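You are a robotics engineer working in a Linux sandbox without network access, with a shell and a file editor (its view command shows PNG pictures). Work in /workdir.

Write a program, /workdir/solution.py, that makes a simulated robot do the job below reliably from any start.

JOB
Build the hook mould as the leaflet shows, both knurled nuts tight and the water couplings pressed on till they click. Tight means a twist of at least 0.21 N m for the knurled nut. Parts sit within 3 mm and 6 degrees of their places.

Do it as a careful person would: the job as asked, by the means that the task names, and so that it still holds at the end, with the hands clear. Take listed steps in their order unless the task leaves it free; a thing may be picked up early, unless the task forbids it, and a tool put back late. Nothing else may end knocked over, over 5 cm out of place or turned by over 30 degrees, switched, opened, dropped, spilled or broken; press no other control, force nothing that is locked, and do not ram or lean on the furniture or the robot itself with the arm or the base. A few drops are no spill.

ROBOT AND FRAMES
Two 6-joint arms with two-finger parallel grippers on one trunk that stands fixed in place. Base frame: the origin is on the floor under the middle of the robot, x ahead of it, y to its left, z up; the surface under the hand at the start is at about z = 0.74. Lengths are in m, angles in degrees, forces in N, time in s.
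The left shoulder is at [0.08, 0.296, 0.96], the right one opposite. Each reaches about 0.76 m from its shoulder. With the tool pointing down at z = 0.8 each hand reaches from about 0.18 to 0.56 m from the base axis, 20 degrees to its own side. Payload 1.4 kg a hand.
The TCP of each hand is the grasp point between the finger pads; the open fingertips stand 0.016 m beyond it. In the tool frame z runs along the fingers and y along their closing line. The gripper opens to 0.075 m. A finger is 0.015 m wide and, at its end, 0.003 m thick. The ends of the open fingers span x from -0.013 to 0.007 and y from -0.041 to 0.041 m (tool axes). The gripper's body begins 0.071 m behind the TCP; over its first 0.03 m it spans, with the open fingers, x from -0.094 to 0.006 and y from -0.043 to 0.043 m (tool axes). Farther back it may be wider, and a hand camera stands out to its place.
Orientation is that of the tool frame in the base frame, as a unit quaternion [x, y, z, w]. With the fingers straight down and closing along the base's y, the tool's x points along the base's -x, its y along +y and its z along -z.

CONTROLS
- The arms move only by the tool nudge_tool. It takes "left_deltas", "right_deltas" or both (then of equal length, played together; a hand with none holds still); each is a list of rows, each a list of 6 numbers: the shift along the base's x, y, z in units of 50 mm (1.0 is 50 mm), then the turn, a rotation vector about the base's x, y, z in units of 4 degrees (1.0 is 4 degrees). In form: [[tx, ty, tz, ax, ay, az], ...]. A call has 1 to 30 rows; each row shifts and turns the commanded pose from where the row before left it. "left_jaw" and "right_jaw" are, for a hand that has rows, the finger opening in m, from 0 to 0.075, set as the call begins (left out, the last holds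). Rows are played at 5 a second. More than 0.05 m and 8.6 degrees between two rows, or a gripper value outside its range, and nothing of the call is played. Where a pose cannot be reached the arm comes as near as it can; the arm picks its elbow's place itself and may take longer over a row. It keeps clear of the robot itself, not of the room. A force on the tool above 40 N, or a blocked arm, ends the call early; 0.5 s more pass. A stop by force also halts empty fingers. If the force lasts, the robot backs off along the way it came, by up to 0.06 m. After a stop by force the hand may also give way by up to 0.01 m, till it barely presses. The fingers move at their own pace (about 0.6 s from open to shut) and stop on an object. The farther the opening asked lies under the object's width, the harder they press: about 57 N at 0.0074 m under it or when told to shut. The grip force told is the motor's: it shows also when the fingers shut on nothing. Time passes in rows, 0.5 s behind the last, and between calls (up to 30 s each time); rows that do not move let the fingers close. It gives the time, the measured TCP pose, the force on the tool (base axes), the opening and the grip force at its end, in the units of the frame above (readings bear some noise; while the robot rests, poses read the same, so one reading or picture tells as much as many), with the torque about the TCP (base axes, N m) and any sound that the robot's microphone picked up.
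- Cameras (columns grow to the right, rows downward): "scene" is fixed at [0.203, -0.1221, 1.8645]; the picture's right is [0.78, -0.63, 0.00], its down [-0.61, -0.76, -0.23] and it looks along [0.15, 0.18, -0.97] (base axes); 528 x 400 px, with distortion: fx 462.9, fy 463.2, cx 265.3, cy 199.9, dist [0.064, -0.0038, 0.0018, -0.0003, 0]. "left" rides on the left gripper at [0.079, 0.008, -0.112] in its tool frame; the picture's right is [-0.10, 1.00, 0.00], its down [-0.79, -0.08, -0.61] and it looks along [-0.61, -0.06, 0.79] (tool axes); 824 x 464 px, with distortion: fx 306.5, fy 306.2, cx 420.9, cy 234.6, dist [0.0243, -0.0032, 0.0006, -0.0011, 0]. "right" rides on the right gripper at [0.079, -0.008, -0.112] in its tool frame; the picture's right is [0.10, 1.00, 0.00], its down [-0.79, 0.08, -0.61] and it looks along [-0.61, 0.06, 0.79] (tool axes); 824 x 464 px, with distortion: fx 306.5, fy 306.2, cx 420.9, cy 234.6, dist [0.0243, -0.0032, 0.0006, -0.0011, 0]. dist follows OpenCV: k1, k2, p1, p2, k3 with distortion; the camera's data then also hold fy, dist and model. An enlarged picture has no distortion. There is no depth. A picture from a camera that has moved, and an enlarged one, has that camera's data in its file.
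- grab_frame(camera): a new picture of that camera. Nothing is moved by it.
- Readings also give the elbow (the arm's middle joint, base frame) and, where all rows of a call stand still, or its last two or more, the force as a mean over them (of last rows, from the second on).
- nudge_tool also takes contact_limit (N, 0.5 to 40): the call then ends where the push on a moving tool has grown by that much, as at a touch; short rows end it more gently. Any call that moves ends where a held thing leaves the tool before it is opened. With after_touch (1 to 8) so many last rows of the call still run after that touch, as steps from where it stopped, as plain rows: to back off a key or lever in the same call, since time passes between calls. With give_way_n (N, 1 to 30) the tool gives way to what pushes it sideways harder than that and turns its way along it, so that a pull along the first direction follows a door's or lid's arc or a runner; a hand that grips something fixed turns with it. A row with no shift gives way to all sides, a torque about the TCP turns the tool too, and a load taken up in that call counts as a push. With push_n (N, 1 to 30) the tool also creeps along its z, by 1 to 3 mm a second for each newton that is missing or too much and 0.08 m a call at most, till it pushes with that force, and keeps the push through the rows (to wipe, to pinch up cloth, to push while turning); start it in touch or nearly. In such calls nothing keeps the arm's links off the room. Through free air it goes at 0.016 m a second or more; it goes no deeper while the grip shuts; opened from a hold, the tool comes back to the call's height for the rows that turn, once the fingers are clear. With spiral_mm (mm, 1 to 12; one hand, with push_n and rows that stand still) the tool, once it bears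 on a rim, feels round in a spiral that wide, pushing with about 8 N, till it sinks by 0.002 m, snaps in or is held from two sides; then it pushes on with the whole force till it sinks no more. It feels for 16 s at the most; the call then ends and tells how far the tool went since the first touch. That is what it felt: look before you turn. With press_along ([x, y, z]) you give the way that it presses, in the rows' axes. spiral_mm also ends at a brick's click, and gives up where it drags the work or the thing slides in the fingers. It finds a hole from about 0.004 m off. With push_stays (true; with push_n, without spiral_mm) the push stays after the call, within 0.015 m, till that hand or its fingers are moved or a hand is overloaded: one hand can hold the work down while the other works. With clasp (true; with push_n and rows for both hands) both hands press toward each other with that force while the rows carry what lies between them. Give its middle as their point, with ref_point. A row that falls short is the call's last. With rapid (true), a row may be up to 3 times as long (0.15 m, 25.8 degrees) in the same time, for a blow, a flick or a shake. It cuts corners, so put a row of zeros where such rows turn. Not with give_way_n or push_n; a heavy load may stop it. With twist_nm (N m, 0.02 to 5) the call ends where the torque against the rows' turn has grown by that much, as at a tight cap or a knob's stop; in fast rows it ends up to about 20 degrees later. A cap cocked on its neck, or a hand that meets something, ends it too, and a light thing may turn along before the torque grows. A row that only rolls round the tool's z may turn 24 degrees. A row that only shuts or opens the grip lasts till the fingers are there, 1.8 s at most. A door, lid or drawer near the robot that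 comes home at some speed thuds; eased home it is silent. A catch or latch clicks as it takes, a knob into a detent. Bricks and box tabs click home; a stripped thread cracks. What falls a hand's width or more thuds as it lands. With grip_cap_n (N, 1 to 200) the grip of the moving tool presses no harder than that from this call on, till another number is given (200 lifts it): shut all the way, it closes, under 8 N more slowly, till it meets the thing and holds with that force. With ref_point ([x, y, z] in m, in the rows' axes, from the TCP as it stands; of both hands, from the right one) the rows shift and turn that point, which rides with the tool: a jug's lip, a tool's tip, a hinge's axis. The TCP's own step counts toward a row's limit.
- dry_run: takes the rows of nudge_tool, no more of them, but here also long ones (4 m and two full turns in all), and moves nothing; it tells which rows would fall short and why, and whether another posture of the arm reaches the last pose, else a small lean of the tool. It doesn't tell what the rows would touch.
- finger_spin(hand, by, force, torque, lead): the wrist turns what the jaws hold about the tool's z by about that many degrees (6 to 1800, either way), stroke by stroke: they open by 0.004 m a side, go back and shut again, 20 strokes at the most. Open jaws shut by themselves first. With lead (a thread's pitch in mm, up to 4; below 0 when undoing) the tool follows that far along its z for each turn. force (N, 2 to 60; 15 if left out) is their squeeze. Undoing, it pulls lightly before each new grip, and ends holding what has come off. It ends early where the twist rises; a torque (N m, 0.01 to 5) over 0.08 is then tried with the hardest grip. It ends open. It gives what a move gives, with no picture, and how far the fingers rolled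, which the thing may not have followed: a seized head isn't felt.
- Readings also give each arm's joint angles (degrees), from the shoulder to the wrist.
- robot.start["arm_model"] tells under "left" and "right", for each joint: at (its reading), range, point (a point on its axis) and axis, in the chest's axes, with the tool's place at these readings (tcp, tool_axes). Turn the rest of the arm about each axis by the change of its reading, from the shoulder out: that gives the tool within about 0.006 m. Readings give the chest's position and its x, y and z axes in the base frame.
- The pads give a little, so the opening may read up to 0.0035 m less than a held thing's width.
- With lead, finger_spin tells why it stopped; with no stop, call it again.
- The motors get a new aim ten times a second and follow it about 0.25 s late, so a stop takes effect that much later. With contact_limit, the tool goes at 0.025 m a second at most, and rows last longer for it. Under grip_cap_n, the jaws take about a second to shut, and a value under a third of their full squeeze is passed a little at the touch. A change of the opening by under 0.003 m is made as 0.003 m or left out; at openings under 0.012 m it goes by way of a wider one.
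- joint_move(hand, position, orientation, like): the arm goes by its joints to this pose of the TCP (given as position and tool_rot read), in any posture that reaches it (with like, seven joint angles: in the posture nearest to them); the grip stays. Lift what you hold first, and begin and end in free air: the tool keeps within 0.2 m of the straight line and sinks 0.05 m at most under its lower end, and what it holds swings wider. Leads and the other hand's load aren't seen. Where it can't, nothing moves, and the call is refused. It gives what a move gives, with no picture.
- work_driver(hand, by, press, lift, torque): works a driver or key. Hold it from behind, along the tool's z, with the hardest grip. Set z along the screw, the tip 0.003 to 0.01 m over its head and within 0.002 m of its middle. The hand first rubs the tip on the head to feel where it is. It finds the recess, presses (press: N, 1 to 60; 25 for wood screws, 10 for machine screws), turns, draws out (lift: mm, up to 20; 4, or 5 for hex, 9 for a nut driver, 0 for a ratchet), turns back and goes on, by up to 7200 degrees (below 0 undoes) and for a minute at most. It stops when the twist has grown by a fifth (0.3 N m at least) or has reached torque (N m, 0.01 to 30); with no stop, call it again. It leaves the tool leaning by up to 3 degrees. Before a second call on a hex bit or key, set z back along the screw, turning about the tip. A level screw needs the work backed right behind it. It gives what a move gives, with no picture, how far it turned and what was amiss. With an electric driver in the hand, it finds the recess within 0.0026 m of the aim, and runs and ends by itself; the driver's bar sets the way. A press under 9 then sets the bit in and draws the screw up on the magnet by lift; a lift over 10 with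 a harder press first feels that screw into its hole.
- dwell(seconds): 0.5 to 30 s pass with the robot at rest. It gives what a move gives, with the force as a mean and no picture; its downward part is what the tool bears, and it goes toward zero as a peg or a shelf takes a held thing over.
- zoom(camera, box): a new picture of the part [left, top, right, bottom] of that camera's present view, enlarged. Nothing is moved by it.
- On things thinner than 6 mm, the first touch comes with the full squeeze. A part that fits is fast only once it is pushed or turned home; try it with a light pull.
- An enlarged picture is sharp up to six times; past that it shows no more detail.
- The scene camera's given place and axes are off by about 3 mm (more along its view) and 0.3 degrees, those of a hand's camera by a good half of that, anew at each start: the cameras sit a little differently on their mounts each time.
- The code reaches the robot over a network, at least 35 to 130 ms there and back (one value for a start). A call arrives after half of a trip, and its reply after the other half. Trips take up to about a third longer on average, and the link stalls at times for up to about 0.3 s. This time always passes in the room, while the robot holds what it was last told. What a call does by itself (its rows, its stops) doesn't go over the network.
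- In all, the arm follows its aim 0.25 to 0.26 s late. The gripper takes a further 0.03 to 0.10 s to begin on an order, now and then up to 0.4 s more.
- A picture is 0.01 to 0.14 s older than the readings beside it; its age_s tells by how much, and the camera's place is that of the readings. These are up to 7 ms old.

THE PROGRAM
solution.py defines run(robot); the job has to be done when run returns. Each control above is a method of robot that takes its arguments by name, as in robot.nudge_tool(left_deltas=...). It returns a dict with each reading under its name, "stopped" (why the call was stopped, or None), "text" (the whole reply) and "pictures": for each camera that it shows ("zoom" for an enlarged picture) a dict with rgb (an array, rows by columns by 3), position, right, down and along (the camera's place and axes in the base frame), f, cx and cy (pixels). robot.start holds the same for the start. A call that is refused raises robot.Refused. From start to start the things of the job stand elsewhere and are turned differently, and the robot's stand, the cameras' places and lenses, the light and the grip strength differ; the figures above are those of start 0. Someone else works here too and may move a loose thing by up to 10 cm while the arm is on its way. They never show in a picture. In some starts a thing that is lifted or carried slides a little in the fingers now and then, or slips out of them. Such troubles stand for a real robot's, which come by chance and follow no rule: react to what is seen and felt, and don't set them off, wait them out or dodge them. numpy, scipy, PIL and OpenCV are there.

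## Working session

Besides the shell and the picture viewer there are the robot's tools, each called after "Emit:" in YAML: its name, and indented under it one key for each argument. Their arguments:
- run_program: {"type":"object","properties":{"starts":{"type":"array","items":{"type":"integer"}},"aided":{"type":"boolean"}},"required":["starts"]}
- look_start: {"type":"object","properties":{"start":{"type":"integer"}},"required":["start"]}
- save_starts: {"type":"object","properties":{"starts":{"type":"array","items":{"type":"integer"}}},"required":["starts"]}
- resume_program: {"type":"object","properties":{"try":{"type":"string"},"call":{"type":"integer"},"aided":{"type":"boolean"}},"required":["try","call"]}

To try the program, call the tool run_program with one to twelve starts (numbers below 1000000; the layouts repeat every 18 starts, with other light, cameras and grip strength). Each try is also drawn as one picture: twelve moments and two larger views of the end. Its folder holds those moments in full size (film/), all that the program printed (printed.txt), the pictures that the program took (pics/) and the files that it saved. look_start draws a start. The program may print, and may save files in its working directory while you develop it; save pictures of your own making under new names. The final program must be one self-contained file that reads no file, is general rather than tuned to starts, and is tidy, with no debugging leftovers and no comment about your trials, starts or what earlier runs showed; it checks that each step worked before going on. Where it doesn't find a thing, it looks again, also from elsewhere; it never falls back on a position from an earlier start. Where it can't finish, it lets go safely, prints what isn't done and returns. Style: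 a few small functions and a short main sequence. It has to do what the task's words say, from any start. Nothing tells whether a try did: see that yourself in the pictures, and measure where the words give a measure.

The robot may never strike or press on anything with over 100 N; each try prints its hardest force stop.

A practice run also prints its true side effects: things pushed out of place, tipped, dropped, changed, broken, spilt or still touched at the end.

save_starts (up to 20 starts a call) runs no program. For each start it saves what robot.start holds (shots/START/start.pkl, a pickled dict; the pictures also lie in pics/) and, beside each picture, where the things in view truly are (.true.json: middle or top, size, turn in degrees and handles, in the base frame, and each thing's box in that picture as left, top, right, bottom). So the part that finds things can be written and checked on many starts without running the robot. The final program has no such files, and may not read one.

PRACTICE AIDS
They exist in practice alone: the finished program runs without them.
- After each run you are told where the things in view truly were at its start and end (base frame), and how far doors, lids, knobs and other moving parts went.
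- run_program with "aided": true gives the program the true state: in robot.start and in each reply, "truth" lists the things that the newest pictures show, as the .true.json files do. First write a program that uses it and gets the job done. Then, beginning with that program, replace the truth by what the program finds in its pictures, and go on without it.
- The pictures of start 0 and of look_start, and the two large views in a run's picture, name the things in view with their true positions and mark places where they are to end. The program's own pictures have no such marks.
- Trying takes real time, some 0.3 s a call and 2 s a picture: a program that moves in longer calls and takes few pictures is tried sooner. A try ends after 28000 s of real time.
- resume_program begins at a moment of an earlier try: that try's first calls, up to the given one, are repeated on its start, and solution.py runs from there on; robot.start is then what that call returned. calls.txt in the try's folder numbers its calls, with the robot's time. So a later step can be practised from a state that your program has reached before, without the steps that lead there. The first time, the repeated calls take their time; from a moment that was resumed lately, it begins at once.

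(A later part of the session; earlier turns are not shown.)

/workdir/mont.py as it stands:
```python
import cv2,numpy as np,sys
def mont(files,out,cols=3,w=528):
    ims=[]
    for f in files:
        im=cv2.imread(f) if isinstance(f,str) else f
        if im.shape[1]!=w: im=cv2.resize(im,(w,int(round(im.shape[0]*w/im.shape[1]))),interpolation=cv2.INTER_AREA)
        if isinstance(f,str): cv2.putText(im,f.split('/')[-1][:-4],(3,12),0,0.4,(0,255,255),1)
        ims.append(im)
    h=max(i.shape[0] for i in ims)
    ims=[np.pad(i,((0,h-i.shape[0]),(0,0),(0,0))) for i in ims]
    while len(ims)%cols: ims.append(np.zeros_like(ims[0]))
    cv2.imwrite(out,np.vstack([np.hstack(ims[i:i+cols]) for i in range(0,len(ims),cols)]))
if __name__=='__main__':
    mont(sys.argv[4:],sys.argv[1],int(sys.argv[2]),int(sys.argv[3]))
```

```bash
cd /workdir && cat src/h_work.py
```

```text
# ---------------------------------------------------------------- handling parts

def travel(world, arm, T, jaw=None):
    """Go to a pose (or to joint angles) round all obstacles, once the other arm is out of the way."""
    for other in world.arms:
        if other is not arm and norm(other.aim - parking(other)) > 1:
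            other.play(route(world, other, parking(other), other.gap))
    if np.abs(arm.aim - arm.q).max() > (6 if arm.held else 2):
        arm.aim = arm.q
    path = route(world, arm, arm.model.joints(T) if T.ndim == 2 else T, max(arm.gap, jaw or 0))
    arm.play([q + (arm.aim - arm.q) * bool(arm.held) for q in path], jaw=jaw, rest=1)


def parking(arm):
    return np.array([30 * arm.side, -20, 75, 85, 0, 0.0])


def miss(arm, T):
    """How far the fingers, or the ends of what they hold, are off sideways, and how far too high."""
    span = min(arm.held.shape.high[:2].max(), 106) * (TURNS[arm.held.kind] > 0) if arm.held else 10
    point = (arm.grip if arm.held else PAD)[:3, 3]
    shift = apply(arm.pose, point) - apply(T, point)
    return norm(shift[:2]) + span * np.radians(abs(heading(arm.pose @ inv(T)))), shift[2]


def settle(arm, T, tolerance, tries=7):
    """Work the soft arm onto a pose, but ease off if something holds it up. Gives how far off it stays."""
    goal, sag = arm.model.joints(T), arm.aim - arm.q
    for _ in range(tries):
        aside, above = miss(arm, T)
        if aside < tolerance and abs(above) < tolerance + 0.5:
            break
        if np.abs(arm.aim - arm.q - sag).max() > 4 + (arm.held.shape.high[0] / 20 if arm.held else 0):
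            NOTE("PRINT held up", arm.aim - arm.q, sag, aside, above)  #D
            arm.play([arm.q + sag], step=15)
            break
        arm.play([arm.aim + (goal - arm.q) * (1 if norm(goal - arm.q) > 1.5 else 0.8)], step=15)
    return np.abs(miss(arm, T)).max()


def glance(world, arm):
    view = arm.look()
    view.good = world.update(view)
    return view


def survey(world, arm, attempt):
    """Look over the arm's side of the table, each attempt from slightly different places."""
    views = []
    for x, y, yaw in ((250, 90, 0), (250, 370, 0), (380, 390, 0), (430, 420, -90), (430, 220, -90), (360, 110, 0)):
        arm.play([arm.model.joints(flat(x + 10 * attempt, (y - 35 * attempt) * arm.side, 980, yaw * arm.side) @ DOWN)], jaw=0)
        views.append(arm.look())
    arm.play([parking(arm)])
    return world.calibrate([views[i] for i in (5, 1, 2, 0, 4, 3)])


def pick(world, move):
    arm, body = move.arm, move.body
    planned, gap = body.pose, move.width + 11
    travel(world, arm, raised(planned @ move.grasp, HOVER), jaw=gap)
    body.sigma = max(body.sigma, 2.5)
    view = glance(world, arm)
    if not world.confirm(view, body):
        world.search(view)
        raise Trouble(f"the {body.kind} is not where it was")
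    for height, tolerance in ((18, 1.5), (0, 0.9)):
        if not TURNS[body.kind] and lean(body.stance) < 1:
            body.pose = pose(body.pose[:3, 3], planned[:3, :3])
        if settle(arm, raised(body.pose @ move.grasp, height), tolerance) > 4.5 + height / 4:
            raise Trouble(f"the fingers do not get round the {body.kind}")
        if height:
            view = glance(world, arm)
            if (body.share or 0) < 0.35 and not arm.model.blind(arm.q):
                world.confirm(view, body)
                raise Trouble(f"the {body.kind} is no longer there")
    arm.jaw(0, GRIP.get(body.kind, 200))
    if not 0.25 * move.width < arm.gap < move.width + 2.5:
        raise Trouble(f"the fingers missed the {body.kind}")
    arm.model.loosen(0.1)
    body.sigma = 2
    view = arm.look()
    world.update(view, hints=[Hint(body, (9, 0.3, 9, 9, 9, 9), inv(move.grasp), view.hand, move.grasp @ PAD)])
    world.loose.remove(body)
    arm.held, arm.grip, arm.fit_share = body, inv(view.hand.pose) @ body.pose, max(body.share or 0, 0.6)
    arm.unloaded = arm.model.errors.copy(), arm.model.doubt.copy()
    arm.model.loosen(0.03 + body.shape.high[0] / 600)


def let_go(world, arm, gap, rise):
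    """Open the fingers without a jerk and draw them straight up."""
    arm.play([arm.q], step=15)
    if arm.held:
        arm.held, (arm.model.errors, arm.model.doubt) = None, arm.unloaded
    arm.jaw(gap)
    T = arm.pose
    arm.play([arm.model.joints(raised(T, h)) for h in np.linspace(0, rise, 5)[1:]], step=15)


def lower(arm, T, top, bottom):
    """Let the held part down from `top` to `bottom` above its place. Gives the height at which it stays."""
    height = top
    while height > bottom:
        height = max(height - (3 if top - height < 8 else 8), bottom)
        arm.play([arm.aim + arm.model.joints(raised(T, height)) - arm.q], step=10)
        NOTE("   lower", height, miss(arm, T))  #D
        if miss(arm, T)[1] > height + 4:
            break
    return miss(arm, T)[1]


def bear(arm, T, loads, step=25):
    """Lean on what is touched, over the pose T, with one load (force and torque in base axes) after another."""
    q = arm.model.joints(raised(T, miss(arm, T)[1]))
    give = leverage(q, arm.grip[:3, 3] if arm.held else (0, 0, 16)) / STIFFNESS[:, None]
    arm.play([q + arm.sag + give @ load for load in np.reshape(loads, (-1, 6))], step)
    return miss(arm, T)


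def circling(arm, side, down):
    """Loads that press down while they push round in a circle and twist to and fro."""
    twist = side * 0.07 * bool(arm.held and TURNS[arm.held.kind])
    return [(side * np.cos(a), side * np.sin(a), -down, 0, 0, twist * np.sin(2.5 * a)) for a in np.arange(17) * np.pi / 4]


def rub(arm, T):
    """Rub the held part round on what stops it, ever harder, till it sinks or slides too far."""
    start = bear(arm, T, (0, 0, -2.5, 0, 0, 0))[1]
    for side in (0.8, 1.1, 1.4, 1.8, 2.3, 3, 4):
        aside, height = bear(arm, T, circling(arm, side, 2.5))
        NOTE("   rub", side, aside, height)  #D
        if height < start - 2 or aside > 4 + side:
            break
    return bear(arm, T, (0, 0, -2.5, 0, 0, 0))[1] < start - 2


def clicked(arm):
    return "snap" in arm.heard or "click" in arm.heard


def press(arm, T, force):
    """Press the held part home, ever harder, till it clicks or the force is reached."""
    for down in np.linspace(0, force, 4)[1:] if force <= 20 else (8, 15, 20, 24, force):
        bear(arm, T, circling(arm, 1.5, down))
        NOTE("   press", down, miss(arm, T), arm.heard)  #D
        if clicked(arm):
            break
    return bear(arm, T, (0, 0, 0, 0, 0, 0))[1]


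def line_up(world, arm, target, height, tolerance):
    """Bring the held part over its place, by sight."""
    for above in (height + 8, height, height):
        settle(arm, raised(target() @ inv(arm.grip), above), tolerance + (above - height) / 8)
        glance(world, arm)
        NOTE("   lined", above, miss(arm, target() @ inv(arm.grip)))  #D
        if above == height and miss(arm, target() @ inv(arm.grip))[0] < tolerance:
            break
    settle(arm, raised(target() @ inv(arm.grip), height), tolerance)
    arm.sag = arm.aim - arm.q


def put_in(world, move, seat):
    arm, body = move.arm, move.body
    tolerance = PLAY.get(body.kind, 0.9)

    def target():
        return seat.nearest(move.goal)

    settle(arm, raised(arm.pose, 25), 3)
    side = target() @ inv(arm.grip) @ pose((0, 45 * (body.shape.high[0] > 50), 0))
    travel(world, arm, raised(side, seat.entry + 18))
    glance(world, arm)
    for attempt in range(4):
        line_up(world, arm, target, seat.entry + 2.5, tolerance)
        T, arm.heard = target() @ inv(arm.grip), ""
        height = lower(arm, T, seat.entry + 2.5, -4)
        snug = SNUG.get(body.kind, 1)
        while height > snug and rub(arm, T):
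            height = lower(arm, T, miss(arm, T)[1], -4)
        if height < snug + 2.5:
            height = press(arm, T, PRESS.get(body.kind, 6))
        NOTE("   ended", height)  #D
        if clicked(arm) if body.kind == "coupling" else height < seat.lift + (5.8 if body.shape.high[0] > 50 else 3.2):
            break
        arm.play([arm.model.joints(raised(T, seat.entry + 8)) + arm.sag], step=10)
    else:
        raise Trouble(f"the {body.kind} does not go in")
    body.pose, world.built[body] = arm.pose @ arm.grip, seat
    body.pose = raised(seat.nearest(body.pose), seat.lift)
    let_go(world, arm, move.width + 7, 45)
    inspect(world, arm, body)


def twist(arm, path, size):
    """Turn the gripped nut along a path, `size` waypoints at a time. Gives how far it went and the last torque."""
    for k in range(size, len(path) + size - 1, size):
        try:
            arm.play(path[k - size + 1:k + 1], step=26)
        except Trouble:
            return k, 0
        torque = STIFFNESS[5] * (arm.aim - arm.sag - arm.q)[5]
        NOTE("   stroke", k, "gap", arm.gap, torque, arm.aim - arm.sag - arm.q, np.array(arm.reply[arm.name + "_moment"]))  #D
        if torque > TIGHT:
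            break
    return k, torque


def screw(world, nut, chance, till=None):
    """Turn a nut down to `till` mm above its seat, or till it is tight. Tells whether it already was."""
    (arm, hands), seat = stroke(world, nut, chance), world.built[nut]
    travel(world, arm, raised(pose(nut.pose[:3, 3]) @ hands[0], 28), jaw=44)
    for count in range(16):
        nut.sigma = 1.5
        if glance(world, arm).good and (nut.share or 0) > 0.4:
            seat.lift = max((inv(seat.nearest(nut.pose)) @ nut.pose)[2, 3], 0)
        nut.pose, nut.sigma = raised(pose(nut.pose[:3, 3] * (1, 1, 0)), seat.nearest(nut.pose)[2, 3] + seat.lift), 0.5
        NOTE("   nut", count, seat.lift)  #D
        if till and seat.lift < till:
            return let_go(world, arm, 44, 30)
        poses = [raised(nut.pose @ H, max(-seat.lift, -k / 30)) for k, H in enumerate(hands)]
        if not count:
            settle(arm, raised(poses[0], 17), 2.5)
        if settle(arm, poses[0], 1.5) > 4:
            raise Trouble("the fingers do not get round a nut")
        arm.sag = arm.aim - arm.q
        path = [arm.model.joints(T) + arm.sag for T in poses]
        arm.jaw(0)
        if not 25 < arm.gap < 32:
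            raise Trouble("the fingers missed a nut")
        k, torque = twist(arm, path, len(path) - 1 if seat.lift > 2.3 else 2)
        if torque > TIGHT and seat.lift < 2.3:
            let_go(world, arm, 44, 30)
            return count == 0 and k <= 4
        arm.play([arm.q + arm.sag], step=15)
        arm.jaw(44)
        arm.play(path[:k][::-1], step=26)
        seat.lift = max(seat.lift - k / 30, 0)
    raise Trouble("a nut does not get tight")


def tighten(world):
    """Bring both nuts near the cover, which one alone would tip; then tighten them in turn till both stay tight."""
    nuts, turns, failures = [b for b in world.built if b.kind == "nut"], 0, 0
    while turns < 10 and failures < 5:
        try:
            if screw(world, nuts[turns % 2], 6 * failures, 2.3 if turns < 2 else None) and turns > 2:
                return True
            turns += 1
        except Trouble as trouble:
            print(trouble)
            clear_hands(world)
            failures += 1
    return False


def inspect(world, arm, body):
    """Check that a built-in part has gone right down; a plate is looked at from the side."""
    seat = world.built[body]
    for again in (body.shape.high[0] > 50, True):
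        if again:
            arm, T = lookout(world, body.pose[:3, 3], 210, heading(world.base.pose))
            travel(world, arm, T, jaw=70)
        body.sigma = 1.5
        glance(world, arm)
        body.sigma = 0.2
        NOTE("   seated", body.share, seat.rise(body), to_twist(inv(seat.nearest(body.pose)) @ body.pose))  #D
        if seat.rise(body) < 2.5 and (body.share or 0) > 0.45:
            return True
    return False


def put_down(world, move):
    arm, body = move.arm, move.body
    T = move.goal @ inv(arm.grip)
    if move.drags:
        arm.play([arm.model.joints(P @ inv(arm.grip)) for P in between(body.pose, move.goal, 12)], step=10)
    else:
        settle(arm, raised(arm.pose, 25), 3)
        travel(world, arm, raised(T, 25))
        glance(world, arm)
        settle(arm, raised(T, 6), 2)
        lower(arm, T, 6, -12)
    body.pose, body.stance, body.sigma = arm.pose @ arm.grip, move.stance, 3
    body.pose = body.footing() @ body.stance
    world.loose.append(body)
    world.fallen.add(body.kind)
    let_go(world, arm, move.width + 9, 45)
    glance(world, arm)


def clear_hands(world):
    """Open the fingers of the hand at work and lift it."""
    for arm in [a for a in world.arms if norm(a.aim - parking(a)) > 1] * 3:
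        try:
            return let_go(world, arm, max(arm.gap + 10, 30), 30)
        except Trouble as trouble:
            print(trouble)


def recover(world, move, slipped):
    """Leave the hand empty and clear of everything after a step has failed."""
    arm, body = move.arm, move.body
    if not slipped:
        world.failures.append((arm, move.origin[0] @ move.grasp))
    if arm.held and not slipped and arm.gap > 0.25 * move.width:
        (move.goal, move.stance), move.drags = move.origin, False
        try:
            return put_down(world, move)
        except Trouble as trouble:
            print(trouble)
    if arm.held:
        body.pose = arm.pose @ arm.grip
        world.lose(body)
    clear_hands(world)


def hunt(world, kind):
    """Look for a missing part: round the place where it was last, then all over the table."""
    grid = np.array([(x, y, TABLE) for x in (270, 430, 590) for y in range(-525, 526, 150)])
    last = np.r_[world.lost_at.get(kind, world.base.pose[:3, 3])[:2], TABLE]
    around = [last + (70 * k * np.cos(a), 70 * k * np.sin(a), 0) for k, a in zip((0, 0, 1, 1, 1, 1), np.arange(6) * np.pi / 2)]
    for point in [*around, *grid[np.argsort(norm(grid - last))]]:
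        arm, T = lookout(world, point, RANDOM.uniform(220, 280))
        if arm:
            travel(world, arm, T, jaw=70)
            view = glance(world, arm)
            if view.good:
                world.search(view)
        if any(b.kind == kind for b in world.loose):
            return
    world.fallen.add(kind)
    raise Trouble(f"no {kind} was found")


TIGHT = 0.35  # N m at the wrist, of which its friction takes less than 0.1
GRIP = {"spring": 20}
PRESS = {"nut": 3, "insert": 20, "runner bar": 15, "spring": 3, "bush": 15, "ring": 15, "coupling": 28}
SNUG = {"insert": 4.7, "runner bar": 4.7, "spring": 4.7, "bush": 8.3, "ring": 4.7, "coupling": 6.5, "nut": 10.5}
PLAY = {"insert": 0.8, "runner bar": 0.6, "bush": 0.6, "ring": 0.8}
STEPS = (  # part, the part that carries it, its places on that, height above them of the first touch
    ("spacer", "base", [flat(k * POST, 0, 16) for k in (-1, 1)], 82),
    ("ejector plate", "base", [flat(0, 0, 16)], 30),
    ("spring", "base", [flat(k * GUIDE, 0, 26) for k in (-1, 1)], 18),
    ("pocket plate", "base", [flat(0, 0, 46)], 52),
    ("insert", "pocket plate", [flat(x, 0, 10, 180 * (x < 0)) for x in POCKETS], 15),
    ("runner bar", "pocket plate", [flat(0, 0, 10)], 6),
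    ("cover plate", "base", [flat(0, 0, 72)], 26),
    ("nut", "base", [flat(k * POST, 0, 84) for k in (-1, 1)], 14),
    ("bush", "cover plate", [flat(0, 0, 0.5)], 11.5),
    ("ring", "bush", [flat(0, 0, 11.5)], 18.5),
    ("coupling", "cover plate", [flat(k * NIPPLE, 0, 12) for k in (-1, 1)], 10),
)


def open_seats(world, kind, carrier, places, entry):
    anchor = next(b for b in world.bodies() if b.kind == carrier)
    taken = [seat.place for seat in world.built.values()]
    return [Seat(kind, anchor, place, entry) for place in places if not any(place is t for t in taken)]


def choose(world, seats):
    goals = [T for seat in seats for T in seat.poses()]
    bodies = [b for b in world.loose if b.kind == seats[0].kind]
    move = min((Planner(world, b, goals, seats[0].entry + 20).best() for b in bodies), key=lambda m: m.cost)
    if not np.isfinite(move.cost):
        world.loose.remove(move.body)
        world.lose(move.body)
        raise Trouble(f"there is no way to take the {move.body.kind}")
    return move, min(seats, key=lambda s: norm((s.poses()[0] - move.goal)[:3, 3]))


def build(world, step):
    kind = step[0]
    for _ in range(4 * len(step[2]) + 6):
        seats, move = open_seats(world, *step), None
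        if not seats:
            return True
        MARK(world, kind)  #D
        try:
            if not any(b.kind == kind for b in world.loose):
                hunt(world, kind)
            move, seat = choose(world, seats)
            PLAN(world, move)  #D
            pick(world, move)
            put_in(world, move, seat) if move.stance is None else put_down(world, move)
            world.failures.clear()
        except Trouble as trouble:
            print(trouble)
            if move:
                recover(world, move, "left the tool" in str(trouble))
    return False


def assemble(world):
    """Do the leaflet's steps in their order. Gives what is left undone."""
    undone = []
    for k, step in enumerate(STEPS):
        if step[0] == STOP: return MARK(world, STOP)  #D
        if not build(world, step):
            return undone + [f"the {later[0]}" for later in STEPS[k:]]
        if step[0] == "nut" and not tighten(world):
            undone.append("tightening the nuts")
    return undone


def withdraw(world):
    for arm in world.arms:
        try:
            arm.play(route(world, arm, parking(arm), arm.gap) if world.base else [parking(arm)])
        except Trouble as trouble:
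            print(trouble)


def run(robot):
    world = World([Arm(robot, name) for name in ("left", "right")])
    withdraw(world)
    if all(any(survey(world, arm, attempt) for attempt in range(4)) for arm in world.arms):
        undone = assemble(world)
    else:
        undone = ["everything, as the mould base was not found"]
    withdraw(world)
    print("Not done: " + ", ".join(undone) if undone else "The mould is built.")
```

```bash
cd /workdir && cat harness.py plain.py lg.py st.py sh.py t_route.py vdev.py build.py; ls runs | tail -15
```

```text
from vdev import *
import vdev
CAP=1750
class Counted:
    def __init__(s,robot): s.robot,s.n,s.start,s.Refused,s.time,s.truth=robot,0,robot.start,robot.Refused,0,[]
    def __getattr__(s,name):
        def call(**k):
            if s.n>CAP: raise SystemExit('call cap')
            r=getattr(s.robot,name)(**k);s.n+=1
            s.time=r.get('time_s',s.time)
            if r.get('truth') is not None and name=='grab_frame': s.truth=r['truth']
            if 'heard' in r['text']: log('keys',[k for k in r if not k.startswith(('left','right'))],r.get('heard'))
            if r.get('stopped') or 'short' in r['text'] or 'heard' in r['text'] or name not in('nudge_tool','grab_frame'): log('  !',name,r.get('stopped'),brief(r['text']))
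            return r
        return call
def brief(t): return ' | '.join(l for l in t.split('\n') if not l.startswith(('left_','right_','chest','time_s','stop','left joints','right joints')))[:300]
def fmt(x): return f'{x:.2f}' if isinstance(x,float) else '('+' '.join(f'{v:.1f}' for v in x)+')' if isinstance(x,(tuple,np.ndarray)) else str(x)
def log(*a): print(R.n,*map(fmt,a),file=LOG,flush=True)
def true_pose(w,b):
    T=R.truth['things'] if isinstance(R.truth,dict) else R.truth
    if not T: return ''
    base=[t for t in T if t['name']=='mould base'];B=getattr(w,'tb',None)
    if base: B=w.tb=flat(base[0]['centre'][0]*1e3,base[0]['centre'][1]*1e3,TABLE,base[0]['yaw'])
    if B is None: return ''
    G=min((w.base.pose@flat(0,0,0,a)@inv(B) for a in (0,180)),key=lambda G:abs(heading(G)))
    c=apply(b.pose,(0,0,{'cover plate':22,'ejector plate':55,'bush':30}.get(b.kind,b.shape.high[2])/2));L=[(apply(G,np.array(t['centre'])*1e3)-c,t) for t in T if NAMES.get(t['name'])==b.kind]
    if not L: return ''
    d,t=min(L,key=lambda x:norm(x[0]));return 'true'+fmt(np.r_[d,(t['yaw']+heading(G)-heading(b.pose)+90)%180-90 if TURNS[b.kind] else 0,t['tilt']-lean(b.pose)])
def seen(w,view,bodies,res,share):
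    b=view.arm.held or getattr(w,'focus',None);a=view.arm
    log('  look',a.name[0],f'{share:.2f}/{sum(res.seen.values()):.0f}','hand',to_twist(inv(a.model.tool(view.q))@view.hand.pose),*([b.kind,f'{res.share[b]:.2f}/{res.seen[b]:.0f}',true_pose(w,b)] if b in bodies else []),*[f'{x.kind}:{res.share[x]:.2f}' for x in bodies if res.share[x]<0.45 and res.seen[x]>10])
    VIEWS.append(dict(n=R.n,arm=a.name,q=view.q,gap=a.gap,mount=a.mount,hand=view.hand.pose,held=a.held and bodies.index(a.held),bodies=[(x.kind,x.pose,x.stance) for x in bodies],file=getattr(view,'file',None)))
    cv2.imwrite(f'ov/{R.n:04d}.jpg',draw(view,bodies,[view.hand],2))
def mark(w,k):
    save_world(w,f'w_{R.n}.pkl');log('MARK',k,f't={R.time:.0f} cpu={time.process_time():.0f}')
def plan(w,m):
    w.focus=m.body;H=m.body.pose@m.grasp
    log('PLAN',m.arm.name,m.body.kind,m.body.pose[:2,3],'cost',float(m.cost),'w',m.width,'tilt',round(180-lean(H)),'to',m.goal[:2,3],f'stage {lean(m.body.stance):.0f}>{lean(m.stance):.0f}' if m.stance is not None else '', 'tilt',round(180-lean(m.goal@m.grasp)))
def call(a):
    FT.append((R.n,a.name,a.aim.copy(),a.q.copy(),a.reply[a.name+'_ft_force'],a.reply[a.name+'_moment'],a.held and a.held.kind))
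    if np.abs(a.aim-a.q).max()>5: log('  lag',a.aim-a.q,a.q)
FT=[];VIEWS=[]
_look=Arm.look
def look(a,*k):
    v=_look(a,*k);v.file=max(glob.glob('pics/*.png'),key=lambda f:int(os.path.basename(f).split('_')[0]));return v
Arm.look=look
def go(robot,main=None):
    global R,LOG
    R=Counted(robot);LOG=open('log.txt','w');os.makedirs('ov',exist_ok=True)
    vdev.NOTE,vdev.SEEN,vdev.MARK,vdev.PLAN,vdev.CALL=log,seen,mark,plan,call
    vdev.print=lambda *a:(log('PRINT',*a),print(R.n,*a))
    try:
        if robot.start.get('time_s',1)>0:
            f=open('/workdir/tmp/resume.txt').read().strip()
            R.n=int(f[:-4].split('_')[-1]);log('resume',f);w=load_world('/workdir/'+f,R)
            (main or vdev.assemble)(w)
        else: vdev.run(R)
    except SystemExit: log('PRINT call cap')
    finally: log('rss',__import__('resource').getrusage(0).ru_maxrss//1024);pickle.dump(FT,open('ft.pkl','wb'));pickle.dump(VIEWS,open('views.pkl','wb'));log('END cpu',time.process_time())
import sys
sys.path.insert(0,'/workdir')
import harness,vdev
def run(robot): harness.go(robot)
import sys,glob,re
# lg.py run [from [to]] [-v]: condensed log
a=[x for x in sys.argv[1:] if x[0]!='-'];d=sorted(glob.glob(f'runs/*{a[0]}'))[-1];lo,hi=(list(map(int,a[1:]))+[0,99999][len(a)-1:])
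prev=None
for l in open(d+'/log.txt'):
    n=int(l.split()[0]) if l.split()[0].isdigit() else lo
    if not lo<=n<=hi: continue
    if '-v' not in sys.argv:
        if re.match(r'\d+ +(lower|lined|lag|feel|press)',l): continue
        m=re.match(r'\d+ +look . ([\d.]+)/\d+ hand \([^)]*\)(?: [a-z ]+ ([\d.]+)/)?',l)
        if m and float(m[1])>0.55 and float(m[2] or 1)>0.55 and '-l' not in sys.argv: continue
    print(re.sub(' +',' ',l.rstrip())[:230])
import sys,glob,re
# st.py run: one block per start
for d in sorted(glob.glob(f'runs/{sys.argv[1]}_*'),key=lambda d:int(d.split('start')[1])):
    L=open(d+'/log.txt').read().split('\n');marks=[l for l in L if ' MARK ' in l];s=int(d.split('start')[1])
    print('==',d[5:],'L%d'%(s%18),marks[-1] if marks else '',L[-2][:40],'rubs',sum(' rub ' in l for l in L),'short',sum('short by' in l for l in L),'stage',sum('stage' in l for l in L));kind=''
    n=0
    for l in L:
        if ' MARK ' in l: kind=l.split('MARK ')[1].split(' t=')[0]
        m=re.match(r'\d+ +seated (\S+) (\S+)',l);e=re.match(r'\d+ +ended (\S+)',l)
        if 'PRINT' in l or (m and (m[1]=='None' or float(m[1])<0.45 or float(m[2])>2.5)) or (e and float(e[1])>3.5):
            n+=1
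            if n<=int((sys.argv+[8])[2]): print('  ',kind,'|',re.sub(' +',' ',l).replace('PRINT ','').replace('; the commanded pose is now the measured one','').replace(' (the readings are from after the stop)','')[:130])
import sys,glob,pickle,cv2
from mont import mont
# sh.py run n1 n2 .. [-r raw] [-f full] : overlays of the looks nearest to these calls
a=[x for x in sys.argv[1:] if x[0]!='-'];d=sorted(glob.glob(f'runs/*{a[0]}'))[-1];V=pickle.load(open(d+'/views.pkl','rb'));ims=[]
for n in a[1:]:
    v=min(V,key=lambda v:abs(v['n']-int(n.rstrip('r'))))
    im=cv2.resize(cv2.imread(d+'/'+v['file']),None,fx=2,fy=2,interpolation=cv2.INTER_CUBIC) if n[-1]=='r' or '-r' in sys.argv else cv2.imread(f"{d}/ov/{v['n']:04d}.jpg")
    im=im if '-f' in sys.argv else im[120:680,440:1240].copy();cv2.putText(im,str(v['n']),(8,28),0,1,(0,255,255),2);ims.append(im)
mont(ims,'tmp/z.png',2 if len(ims)<5 else 3,750 if len(ims)<5 else 560)
from vdev import *
import sys
np.set_printoptions(precision=1,suppress=True,linewidth=150)
class Rb:
    start=pickle.load(open('shots/0/start.pkl','rb'))
def world_at(run,n):
    d='runs/'+run;V=pickle.load(open(d+'/views.pkl','rb'));v=min(V,key=lambda v:abs(v['n']-n))
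    m=max(k for k in (int(f.split('_')[-1][:-4]) for f in glob.glob(d+'/w_*.pkl')) if k<=n)
    w=load_world(f'{d}/w_{m}.pkl',Rb);F=[f for f in pickle.load(open(d+'/ft.pkl','rb')) if f[0]<=n]
    for a in w.arms:
        f=[f for f in F if f[1]==a.name][-1];a.aim,a.q=f[2],f[3]
    a=[a for a in w.arms if a.name==v['arm']][0];a.gap=v['gap']
    return w,a,v
if __name__=='__main__':
    w,a,v=world_at('038_start25',1275)
    print([(k,p[:3,3].round()) for k,p,s in v['bodies']])
    P=route(w,a,parking(a),a.gap);print(a.q,*P,sep='\n')
    cloud=w.cloud()
    for p,q in zip([a.q]+P,P):
        for x in np.linspace(p,q,12):
            T=a.model.tool(x);print(x,apply(T,(0,0,16)),round(clearance([Body('hand',T,shape=hand_shape(25))],cloud,40.0),1))
import os
os.environ['OMP_NUM_THREADS']=os.environ['OPENBLAS_NUM_THREADS']='1'
import sys,json,pickle,glob,time,copy
STOP=None
def FOUND(*a): pass
def SEEN(*a): pass
def CALL(*a): pass
def NOTE(*a): pass
def MARK(*a): pass
def PLAN(*a): pass
for _f in sorted(glob.glob('/workdir/src/*.py')): exec(compile(open(_f).read(),_f,'exec'))
from mont import mont
np.set_printoptions(precision=2,suppress=True,linewidth=200)
NAMES={'water coupling':'coupling','mould base':'base','spacer block':'spacer','return spring':'spring','ejector plate':'ejector plate','pocket plate':'pocket plate','cavity insert':'insert','runner bar':'runner bar','cover plate':'cover plate','sprue bush':'bush','locating ring':'ring','knurled nut':'nut'}
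def truth(i):
    return [Body(NAMES[t['name']],flat(t['centre'][0]*1e3,t['centre'][1]*1e3,TABLE,t['yaw'])) for t in json.load(open(f'/workdir/shots/{i%18}/pics/000_scene.true.json'))['things']]
def load(f):
    p=json.load(open(f+'.json')); p={k:(np.array(v) if isinstance(v,list) else v) for k,v in p.items()}
    p['rgb']=cv2.imread(f+'.png')[...,::-1].copy(); return p
def draw(view,bodies,others=(),s=2,box=None):
    im=cv2.resize(view.rgb[...,::-1],None,fx=s,fy=s,interpolation=cv2.INTER_CUBIC)
    e=Edges(view,bodies,Solids([*bodies,*others]))
    if len(e.uv):
        sure=e.search(2).match(0.8)[2]
        for u,k in zip(e.uv,sure): cv2.circle(im,tuple(np.round(((u+.5)*s-.5)*8).astype(int)),8 if s>1 else 5,(0,255,0) if k>0.5 else (255,0,255),-1,cv2.LINE_AA,3)
    if box is not None: im=im[box[1]*s:box[3]*s,box[0]*s:box[2]*s]
    return im
PAL=np.array([(120,90,60),(200,200,200),(0,200,255),(0,0,255),(255,0,0),(0,0,0)],np.uint8)
def survey_log(d):
    L=pickle.load(open(d+'/log.pkl','rb'));F=sorted(glob.glob(d+'/pics/*t.png'))[2:]
    for l,f in zip(L,F): l['pic']['rgb']=cv2.imread(f)[...,::-1].copy()
    return L
def fake_arm(name):
    a=Arm.__new__(Arm);a.name=name;a.side=1 if name=='left' else -1;a.model=Kinematics(a.side);a.mount=from_twist(MOUNTS[name]);a.held=a.grip=None;return a
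def survey_views(d):
    arms={n:fake_arm(n) for n in ('left','right')};V=[]
    for a in arms.values():
        a.q=parking(a);a.gap=74.9;a.find_mount(View(load(d+'/pics/000_'+a.name),a))
    for l in survey_log(d):
        a=arms[l['hand']];a.q=l['q'];a.gap=l['gap'];V.append(View(l['pic'],a))
    return arms,V
import io
class _P(pickle.Pickler):
    def persistent_id(self,o):
        if isinstance(o,Shape): return next((k for k,v in SHAPES.items() if v is o),'hand')
        if type(o).__name__ in('Counted','Robot'): return 'robot'
        if isinstance(o,dict) and 'stopped' in o: return 'reply'
        if isinstance(o,np.ndarray) and o.shape==(4,4):
            for i,s in enumerate(STEPS):
                for j,p in enumerate(s[2]):
                    if p is o: return f'place {i} {j}'
def save_world(w,f): _P(open(f,'wb')).dump(w)
def load_world(f,robot=None):
    u=pickle.Unpickler(open(f,'rb'))
    u.persistent_load=lambda k: robot if k=='robot' else (robot and robot.start) if k=='reply' else STEPS[int(k.split()[1])][2][int(k.split()[2])] if k.startswith('place') else SHAPES.get(k)
    w=u.load()
    w.__dict__.setdefault('failures',[]);w.__dict__.setdefault('fallen',set());w.__dict__.setdefault('lost_at',{})
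    for b in w.loose:
        s=min(STANCES[b.kind],key=lambda s:np.abs(s-b.stance)[:3,:3].max());b.stance=s
    for a in w.arms: a.fit_share=0.6;a.heard='';a.__dict__.setdefault('eye_at_rest',np.zeros(3))
    for b,s in w.built.items(): b.sigma=min(b.sigma,0.2);s.__dict__.setdefault('lift',0)
    return w
import glob,re,sys
s='\n\n'.join(open(f).read().strip('\n')+'\n' for f in sorted(glob.glob('/workdir/src/*.py')))
s=''.join(l for l in s.splitlines(True) if not l.rstrip().endswith('#D'))
open('/workdir/'+(sys.argv[1] if len(sys.argv)>1 else 'solution.py'),'w').write(s)
print(len(s.splitlines()),'lines; longest',max(map(len,s.splitlines())))
038_start25
038_start28
040_start198
041_start202
041_start204
041_start206
041_start207
041_start209
041_start210
041_start211
041_start212
041_start213
041_start214
041_start215
041_start216
```

```bash
cd /workdir && python st.py 041 4; python lg.py 041_start207 120 330 | head -90
```

```text
== 041_start202 L4 788 MARK runner bar t=1278 cpu=139 810 END cpu 142.37 rubs 31 short 0 stage 9
   spring | 190 the spring is no longer there
   spring | 195 the spring is not where it was
   spring | 212 stopped in row 5 (left hand): the held thing left the tool
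   spring | 291 the spring is not where it was
== 041_start204 L6 338 MARK ejector plate t=624 cpu=57 352 END cpu 60.40 rubs 28 short 0 stage 4
   ejector plate | 126 stopped in row 5 (left hand): the held thing left the tool
   ejector plate | 139 the ejector plate is not where it was
   ejector plate | 195 ended 9.04
   ejector plate | 217 ended 9.42
== 041_start206 L8 1057 MARK coupling t=1679 cpu=169 1099 END cpu 173.31 rubs 7 short 0 stage 10
   runner bar | 418 stopped in row 1 (left hand): the held thing left the tool
   nut | 533 ended 6.01
   nut | 566 ended 8.42
   coupling | 948 stopped in row 3 (left hand): the arm was blocked
== 041_start207 L9 824 MARK ejector plate t=2028 cpu=240 902 END cpu 265.21 rubs 0 short 0 stage 2
   spacer | 82 stopped in row 7 (right hand): the held thing left the tool
   ejector plate | 197 stopped in row 5 (left hand): the held thing left the tool
   ejector plate | 278 no ejector plate was found
   ejector plate | 354 no ejector plate was found
== 041_start209 L11 1183 MARK coupling t=1857 cpu=171 1233 END cpu 178.06 rubs 24 short 0 stage 8
   spring | 229 the spring is not where it was
   nut | 636 ended 10.23
   nut | 669 ended 8.82
   coupling | 1000 held up (-0.1 1.0 1.8 -6.6 -0.5 -0.1) (0.1 -0.7 2.1 -1.6 0.6 -0.3) 1.40 4.60
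== 041_start210 L12 1157 MARK coupling t=1759 cpu=158 1193 END cpu 160.90 rubs 11 short 0 stage 6
   spacer | 92 stopped in row 4 (right hand): the held thing left the tool
   nut | 579 ended 7.14
   nut | 597 stopped in row 6 (left hand): the held thing left the tool
   nut | 629 held up (-0.0 5.1 2.2 -2.3 -0.2 0.4) (-0.0 0.3 0.5 -0.3 -0.3 0.2) 4.17 3.53
== 041_start211 L13 1485 MARK bush t=2549 cpu=243 1549 END cpu 264.28 rubs 14 short 0 stage 11
   spring | 162 the spring is not where it was
   spring | 167 the spring is not where it was
   spring | 245 no spring was found
   spring | 292 the spring is not where it was
== 041_start212 L14 1125 MARK coupling t=1767 cpu=154 1196 END cpu 161.80 rubs 24 short 0 stage 5
   runner bar | 489 ended 4.56
   nut | 595 ended 10.57
   nut | 640 ended 10.42
   coupling | 1078 the coupling is not where it was
== 041_start213 L15 1596 MARK coupling t=2946 cpu=317 1635 END cpu 323.06 rubs 11 short 0 stage 11
   spring | 222 the spring is not where it was
   spring | 299 no spring was found
   spring | 371 no spring was found
   spring | 445 no spring was found
== 041_start214 L16 754 MARK ejector plate t=1820 cpu=183 828 END cpu 200.36 rubs 1 short 0 stage 1
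   ejector plate | 153 stopped in row 14 (left hand): the held thing left the tool
   ejector plate | 230 no ejector plate was found
   ejector plate | 304 no ejector plate was found
   ejector plate | 378 no ejector plate was found
== 041_start215 L17 1099 MARK bush t=2032 cpu=182 1124 END cpu 194.72 rubs 26 short 0 stage 8
   spring | 199 the spring is not where it was
   insert | 426 the insert is not where it was
   nut | 585 ended 7.50
   nut | 628 ended 8.73
== 041_start216 L0 1416 MARK coupling t=2197 cpu=167 1457 END cpu 170.02 rubs 39 short 0 stage 6
   spring | 193 ended 4.12
   spring | 230 ended 5.16
   spring | 257 ended 3.93
   spring | 290 ended 9.68
133 MARK spacer t=187 cpu=31
133 PLAN right spacer (398.6 -338.9) cost 0.31 w 30 tilt 10 to (455.1 -123.0) tilt 10
171 ended 0.87
175 astray 0.50 0.65 (2.3 2.4 1.5 0.6 0.0 -0.1)
175 seated 0.78 1.07 (-0.2 0.4 0.3 -0.9 -1.0 0.3)
175 MARK ejector plate t=235 cpu=33
175 PLAN left ejector plate (537.7 -10.0) cost 4.61 w 53 tilt 30 to (449.2 -17.2) tilt 30
197 ! nudge_tool stopped in row 5 (left hand): the held thing left the tool; the commanded pose is now the measured one
197 PRINT stopped in row 5 (left hand): the held thing left the tool; the commanded pose is now the measured one
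200 MARK ejector plate t=270 cpu=36
203 astray 0.54 0.53 (-0.0 -1.3 0.4 0.4 -0.2 0.1)
203 astray 0.54 0.54 (-0.3 -1.5 0.2 0.3 -0.1 0.1)
207 astray 0.50 0.52 (-2.1 -1.1 1.7 0.1 0.5 0.2)
207 astray 0.50 0.52 (-1.7 -1.1 1.9 0.0 0.3 0.3)
209 astray 0.54 0.54 (-0.5 0.7 0.1 -0.3 -0.1 -0.5)
209 astray 0.54 0.53 (-0.4 0.9 -0.1 -0.3 -0.0 -0.4)
217 astray 0.53 0.52 (-0.8 -0.7 1.6 -0.3 0.1 0.1)
217 astray 0.53 0.52 (-0.5 -0.2 1.2 -0.1 0.2 0.2)
249 astray 0.23 0.61 (2.8 -1.7 1.8 0.3 1.4 0.3)
251 astray 0.28 0.53 (-2.0 2.0 -4.9 -0.1 -0.9 0.3)
267 astray 0.54 0.54 (1.2 0.8 -0.7 -0.1 -0.2 -0.0)
267 astray 0.54 0.54 (1.0 1.0 -0.6 -0.1 -0.1 -0.0)
278 PRINT no ejector plate was found
278 MARK ejector plate t=498 cpu=64
280 astray 0.53 0.52 (-1.7 -0.6 0.3 0.1 -0.1 0.0)
280 astray 0.53 0.53 (-1.8 -0.8 0.4 0.0 -0.1 -0.0)
285 astray 0.55 0.56 (-2.3 -2.9 0.2 -0.0 0.1 -0.4)
285 astray 0.55 0.56 (-2.3 -3.5 0.3 -0.2 0.1 -0.5)
287 astray 0.54 0.54 (0.3 1.0 0.8 0.1 -0.2 -0.0)
287 astray 0.54 0.54 (0.1 1.0 0.6 0.1 -0.1 -0.1)
295 astray 0.53 0.54 (-0.8 -1.0 1.0 -0.0 -0.2 0.3)
295 astray 0.53 0.54 (-0.9 -0.9 0.8 0.0 -0.1 0.3)
```

```bash
cd /workdir && python sh.py 041_start207 203r 207r 209r 217r -f && cp tmp/z.png tmp/z1.png; python lg.py 041_start214 130 180; python sh.py 041_start214 160r 163r 166r 169r -f && cp tmp/z.png tmp/z2.png;  python lg.py 041_start204 100 352 | grep -v rub | head -70
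```

```text
135 ended 0.82
139 astray 0.29 0.72 (-1.6 -0.2 -2.1 -0.5 -0.7 0.4)
139 seated 0.82 0.69 (-0.1 -0.2 0.3 0.8 0.0 0.1)
139 MARK ejector plate t=191 cpu=24
139 PLAN left ejector plate (600.1 72.2) cost 4.45 w 53 tilt 20 to (471.4 -31.6) tilt 20
142 astray 0.37 0.73 (3.7 -0.2 -0.5 0.2 -0.2 0.1)
153 ! nudge_tool stopped in row 14 (left hand): the held thing left the tool; the commanded pose is now the measured one
153 PRINT stopped in row 14 (left hand): the held thing left the tool; the commanded pose is now the measured one
156 MARK ejector plate t=223 cpu=27
108 ended 0.93
112 seated 0.86 0.32 (-0.5 -0.1 -0.3 0.3 -1.8 0.0)
112 MARK ejector plate t=162 cpu=25
112 PLAN left ejector plate (596.1 -12.2) cost 6.08 w 53 tilt 30 to (477.2 21.6) tilt 30
126 ! nudge_tool stopped in row 5 (left hand): the held thing left the tool; the commanded pose is now the measured one
126 PRINT stopped in row 5 (left hand): the held thing left the tool; the commanded pose is now the measured one
129 MARK ejector plate t=192 cpu=27
137 PLAN left ejector plate (551.6 9.8) cost 2.60 w 50 tilt 20 to (477.2 21.6) tilt 20
139 astray 0.33 0.63 (0.1 -1.5 -2.2 0.0 0.3 0.5)
139 look l 0.63/672 hand (0.2 -2.0 -0.7 0.2 -0.1 0.5) ejector plate 0.37/152 true(-7.1 5.3 12.5 -1.3 7.9) ejector plate:0.37
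139 PRINT the ejector plate is not where it was
142 MARK ejector plate t=210 cpu=29
154 PLAN left ejector plate (547.8 13.9) cost 4.35 w 50 tilt 20 to (477.2 21.6) tilt 20
156 look l 0.66/675 hand (0.2 2.0 0.2 -0.1 0.1 -0.1) ejector plate 0.51/140 true(2.4 -1.2 12.5 -0.6 8.0)
162 look l 0.61/696 hand (-1.1 -0.3 -0.1 0.0 -0.1 -0.1) ejector plate 0.44/169 true(2.4 -1.2 12.5 -0.6 8.0) ejector plate:0.44
166 astray 0.55 0.58 (-0.0 -1.6 -0.3 -0.1 -0.0 0.1)
166 astray 0.55 0.56 (0.0 -1.6 -0.5 -0.1 -0.1 0.0)
166 look l 0.58/632 hand (0.0 -1.6 -0.5 -0.1 0.0 0.1) ejector plate 0.44/165 true(2.4 -2.2 12.5 -0.6 8.0) ejector plate:0.44
195 ended 9.04
217 ended 9.42
238 ended 9.15
261 ended 9.17
262 PRINT the ejector plate does not go in
277 look l 0.62/600 hand (0.5 1.6 0.5 -0.1 0.2 -0.1) ejector plate 0.48/163 true(-0.0 -1.6 10.5 1.6 7.0)
277 MARK ejector plate t=450 cpu=38
277 PLAN left ejector plate (558.8 8.3) cost 7.14 w 50 tilt 20 to (477.2 21.6) tilt 20
279 look l 0.65/640 hand (0.6 -1.8 0.4 0.1 0.0 0.3) ejector plate 0.49/155 true(2.8 -1.4 10.5 0.3 7.0)
279 PRINT the ejector plate is not where it was
282 MARK ejector plate t=457 cpu=38
287 PLAN left ejector plate (564.7 15.5) cost 7.95 w 50 tilt 50 to (476.8 206.5) stage 0>0 tilt 50
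290 astray 0.48 0.55 (-1.0 2.7 -5.0 -0.6 0.2 0.2)
290 astray 0.48 0.47 (-4.7 1.3 2.0 2.4 0.3 1.9)
290 look l 0.55/538 hand (-1.1 0.7 -2.3 -0.1 -0.1 0.1) ejector plate 0.33/153 true(-5.9 -8.8 10.5 7.7 6.9) ejector plate:0.33
290 PRINT the ejector plate is not where it was
293 MARK ejector plate t=488 cpu=42
304 PLAN left ejector plate (567.1 15.7) cost 9.48 w 53 tilt 20 to (326.0 94.9) stage 0>0 tilt 20
307 look l 0.57/699 hand (-1.2 0.1 0.8 0.1 -0.0 0.0) ejector plate 0.18/145 true(-8.3 -9.0 10.5 8.4 6.9) spacer:0.20 ejector plate:0.18
307 PRINT the ejector plate is not where it was
310 MARK ejector plate t=543 cpu=48
310 PLAN right ejector plate (556.5 6.0) cost 8.51 w 53 tilt 30 to (477.2 21.6) tilt 30
313 look r 0.58/683 hand (0.7 -0.6 -0.1 0.1 0.1 -0.1) ejector plate 0.34/192 true(2.3 0.7 10.5 -0.1 6.9) ejector plate:0.34
313 PRINT the ejector plate is not where it was
316 MARK ejector plate t=560 cpu=50
318 PLAN left ejector plate (565.3 15.7) cost 9.61 w 50 tilt 20 to (477.2 21.6) tilt 20
321 astray 0.53 0.62 (-0.5 1.0 -4.5 -0.6 0.9 0.6)
321 astray 0.53 0.61 (-0.1 1.1 -3.0 0.1 0.5 0.4)
321 look l 0.61/591 hand (0.4 0.1 -1.2 0.1 0.1 0.2) ejector plate 0.28/151 true(-6.6 -8.9 10.5 8.1 6.8) ejector plate:0.28
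321 PRINT the ejector plate is not where it was
324 MARK ejector plate t=580 cpu=52
332 PLAN right ejector plate (572.8 1.9) cost 9.72 w 50 tilt 50 to (331.9 145.4) stage 0>0 tilt 50
335 look r 0.56/447 hand (-0.8 -0.0 0.6 0.0 0.1 -0.0) ejector plate 0.40/178 true(-14.0 4.8 10.5 1.7 7.0) base:0.27 ejector plate:0.40
335 PRINT the ejector plate is not where it was
338 MARK ejector plate t=624 cpu=57
345 PLAN left ejector plate (568.3 -0.1) cost 10.03 w 50 tilt 50 to (341.6 97.4) stage 0>0 tilt 50
347 astray 0.26 0.51 (-1.1 -2.1 -1.7 0.3 0.3 0.7)
347 look l 0.57/463 hand (-0.7 -2.0 -2.2 0.1 -0.0 0.2) ejector plate 0.33/150 true(-9.5 6.8 10.5 0.7 7.0) ejector plate:0.33
347 PRINT the ejector plate is not where it was
352 PRINT Not done: the ejector plate, the spring, the pocket plate, the insert, the runner bar, the cover plate, the nut, the bush, the ring, the coupling
352 rss 205
352 END cpu 60.40
```

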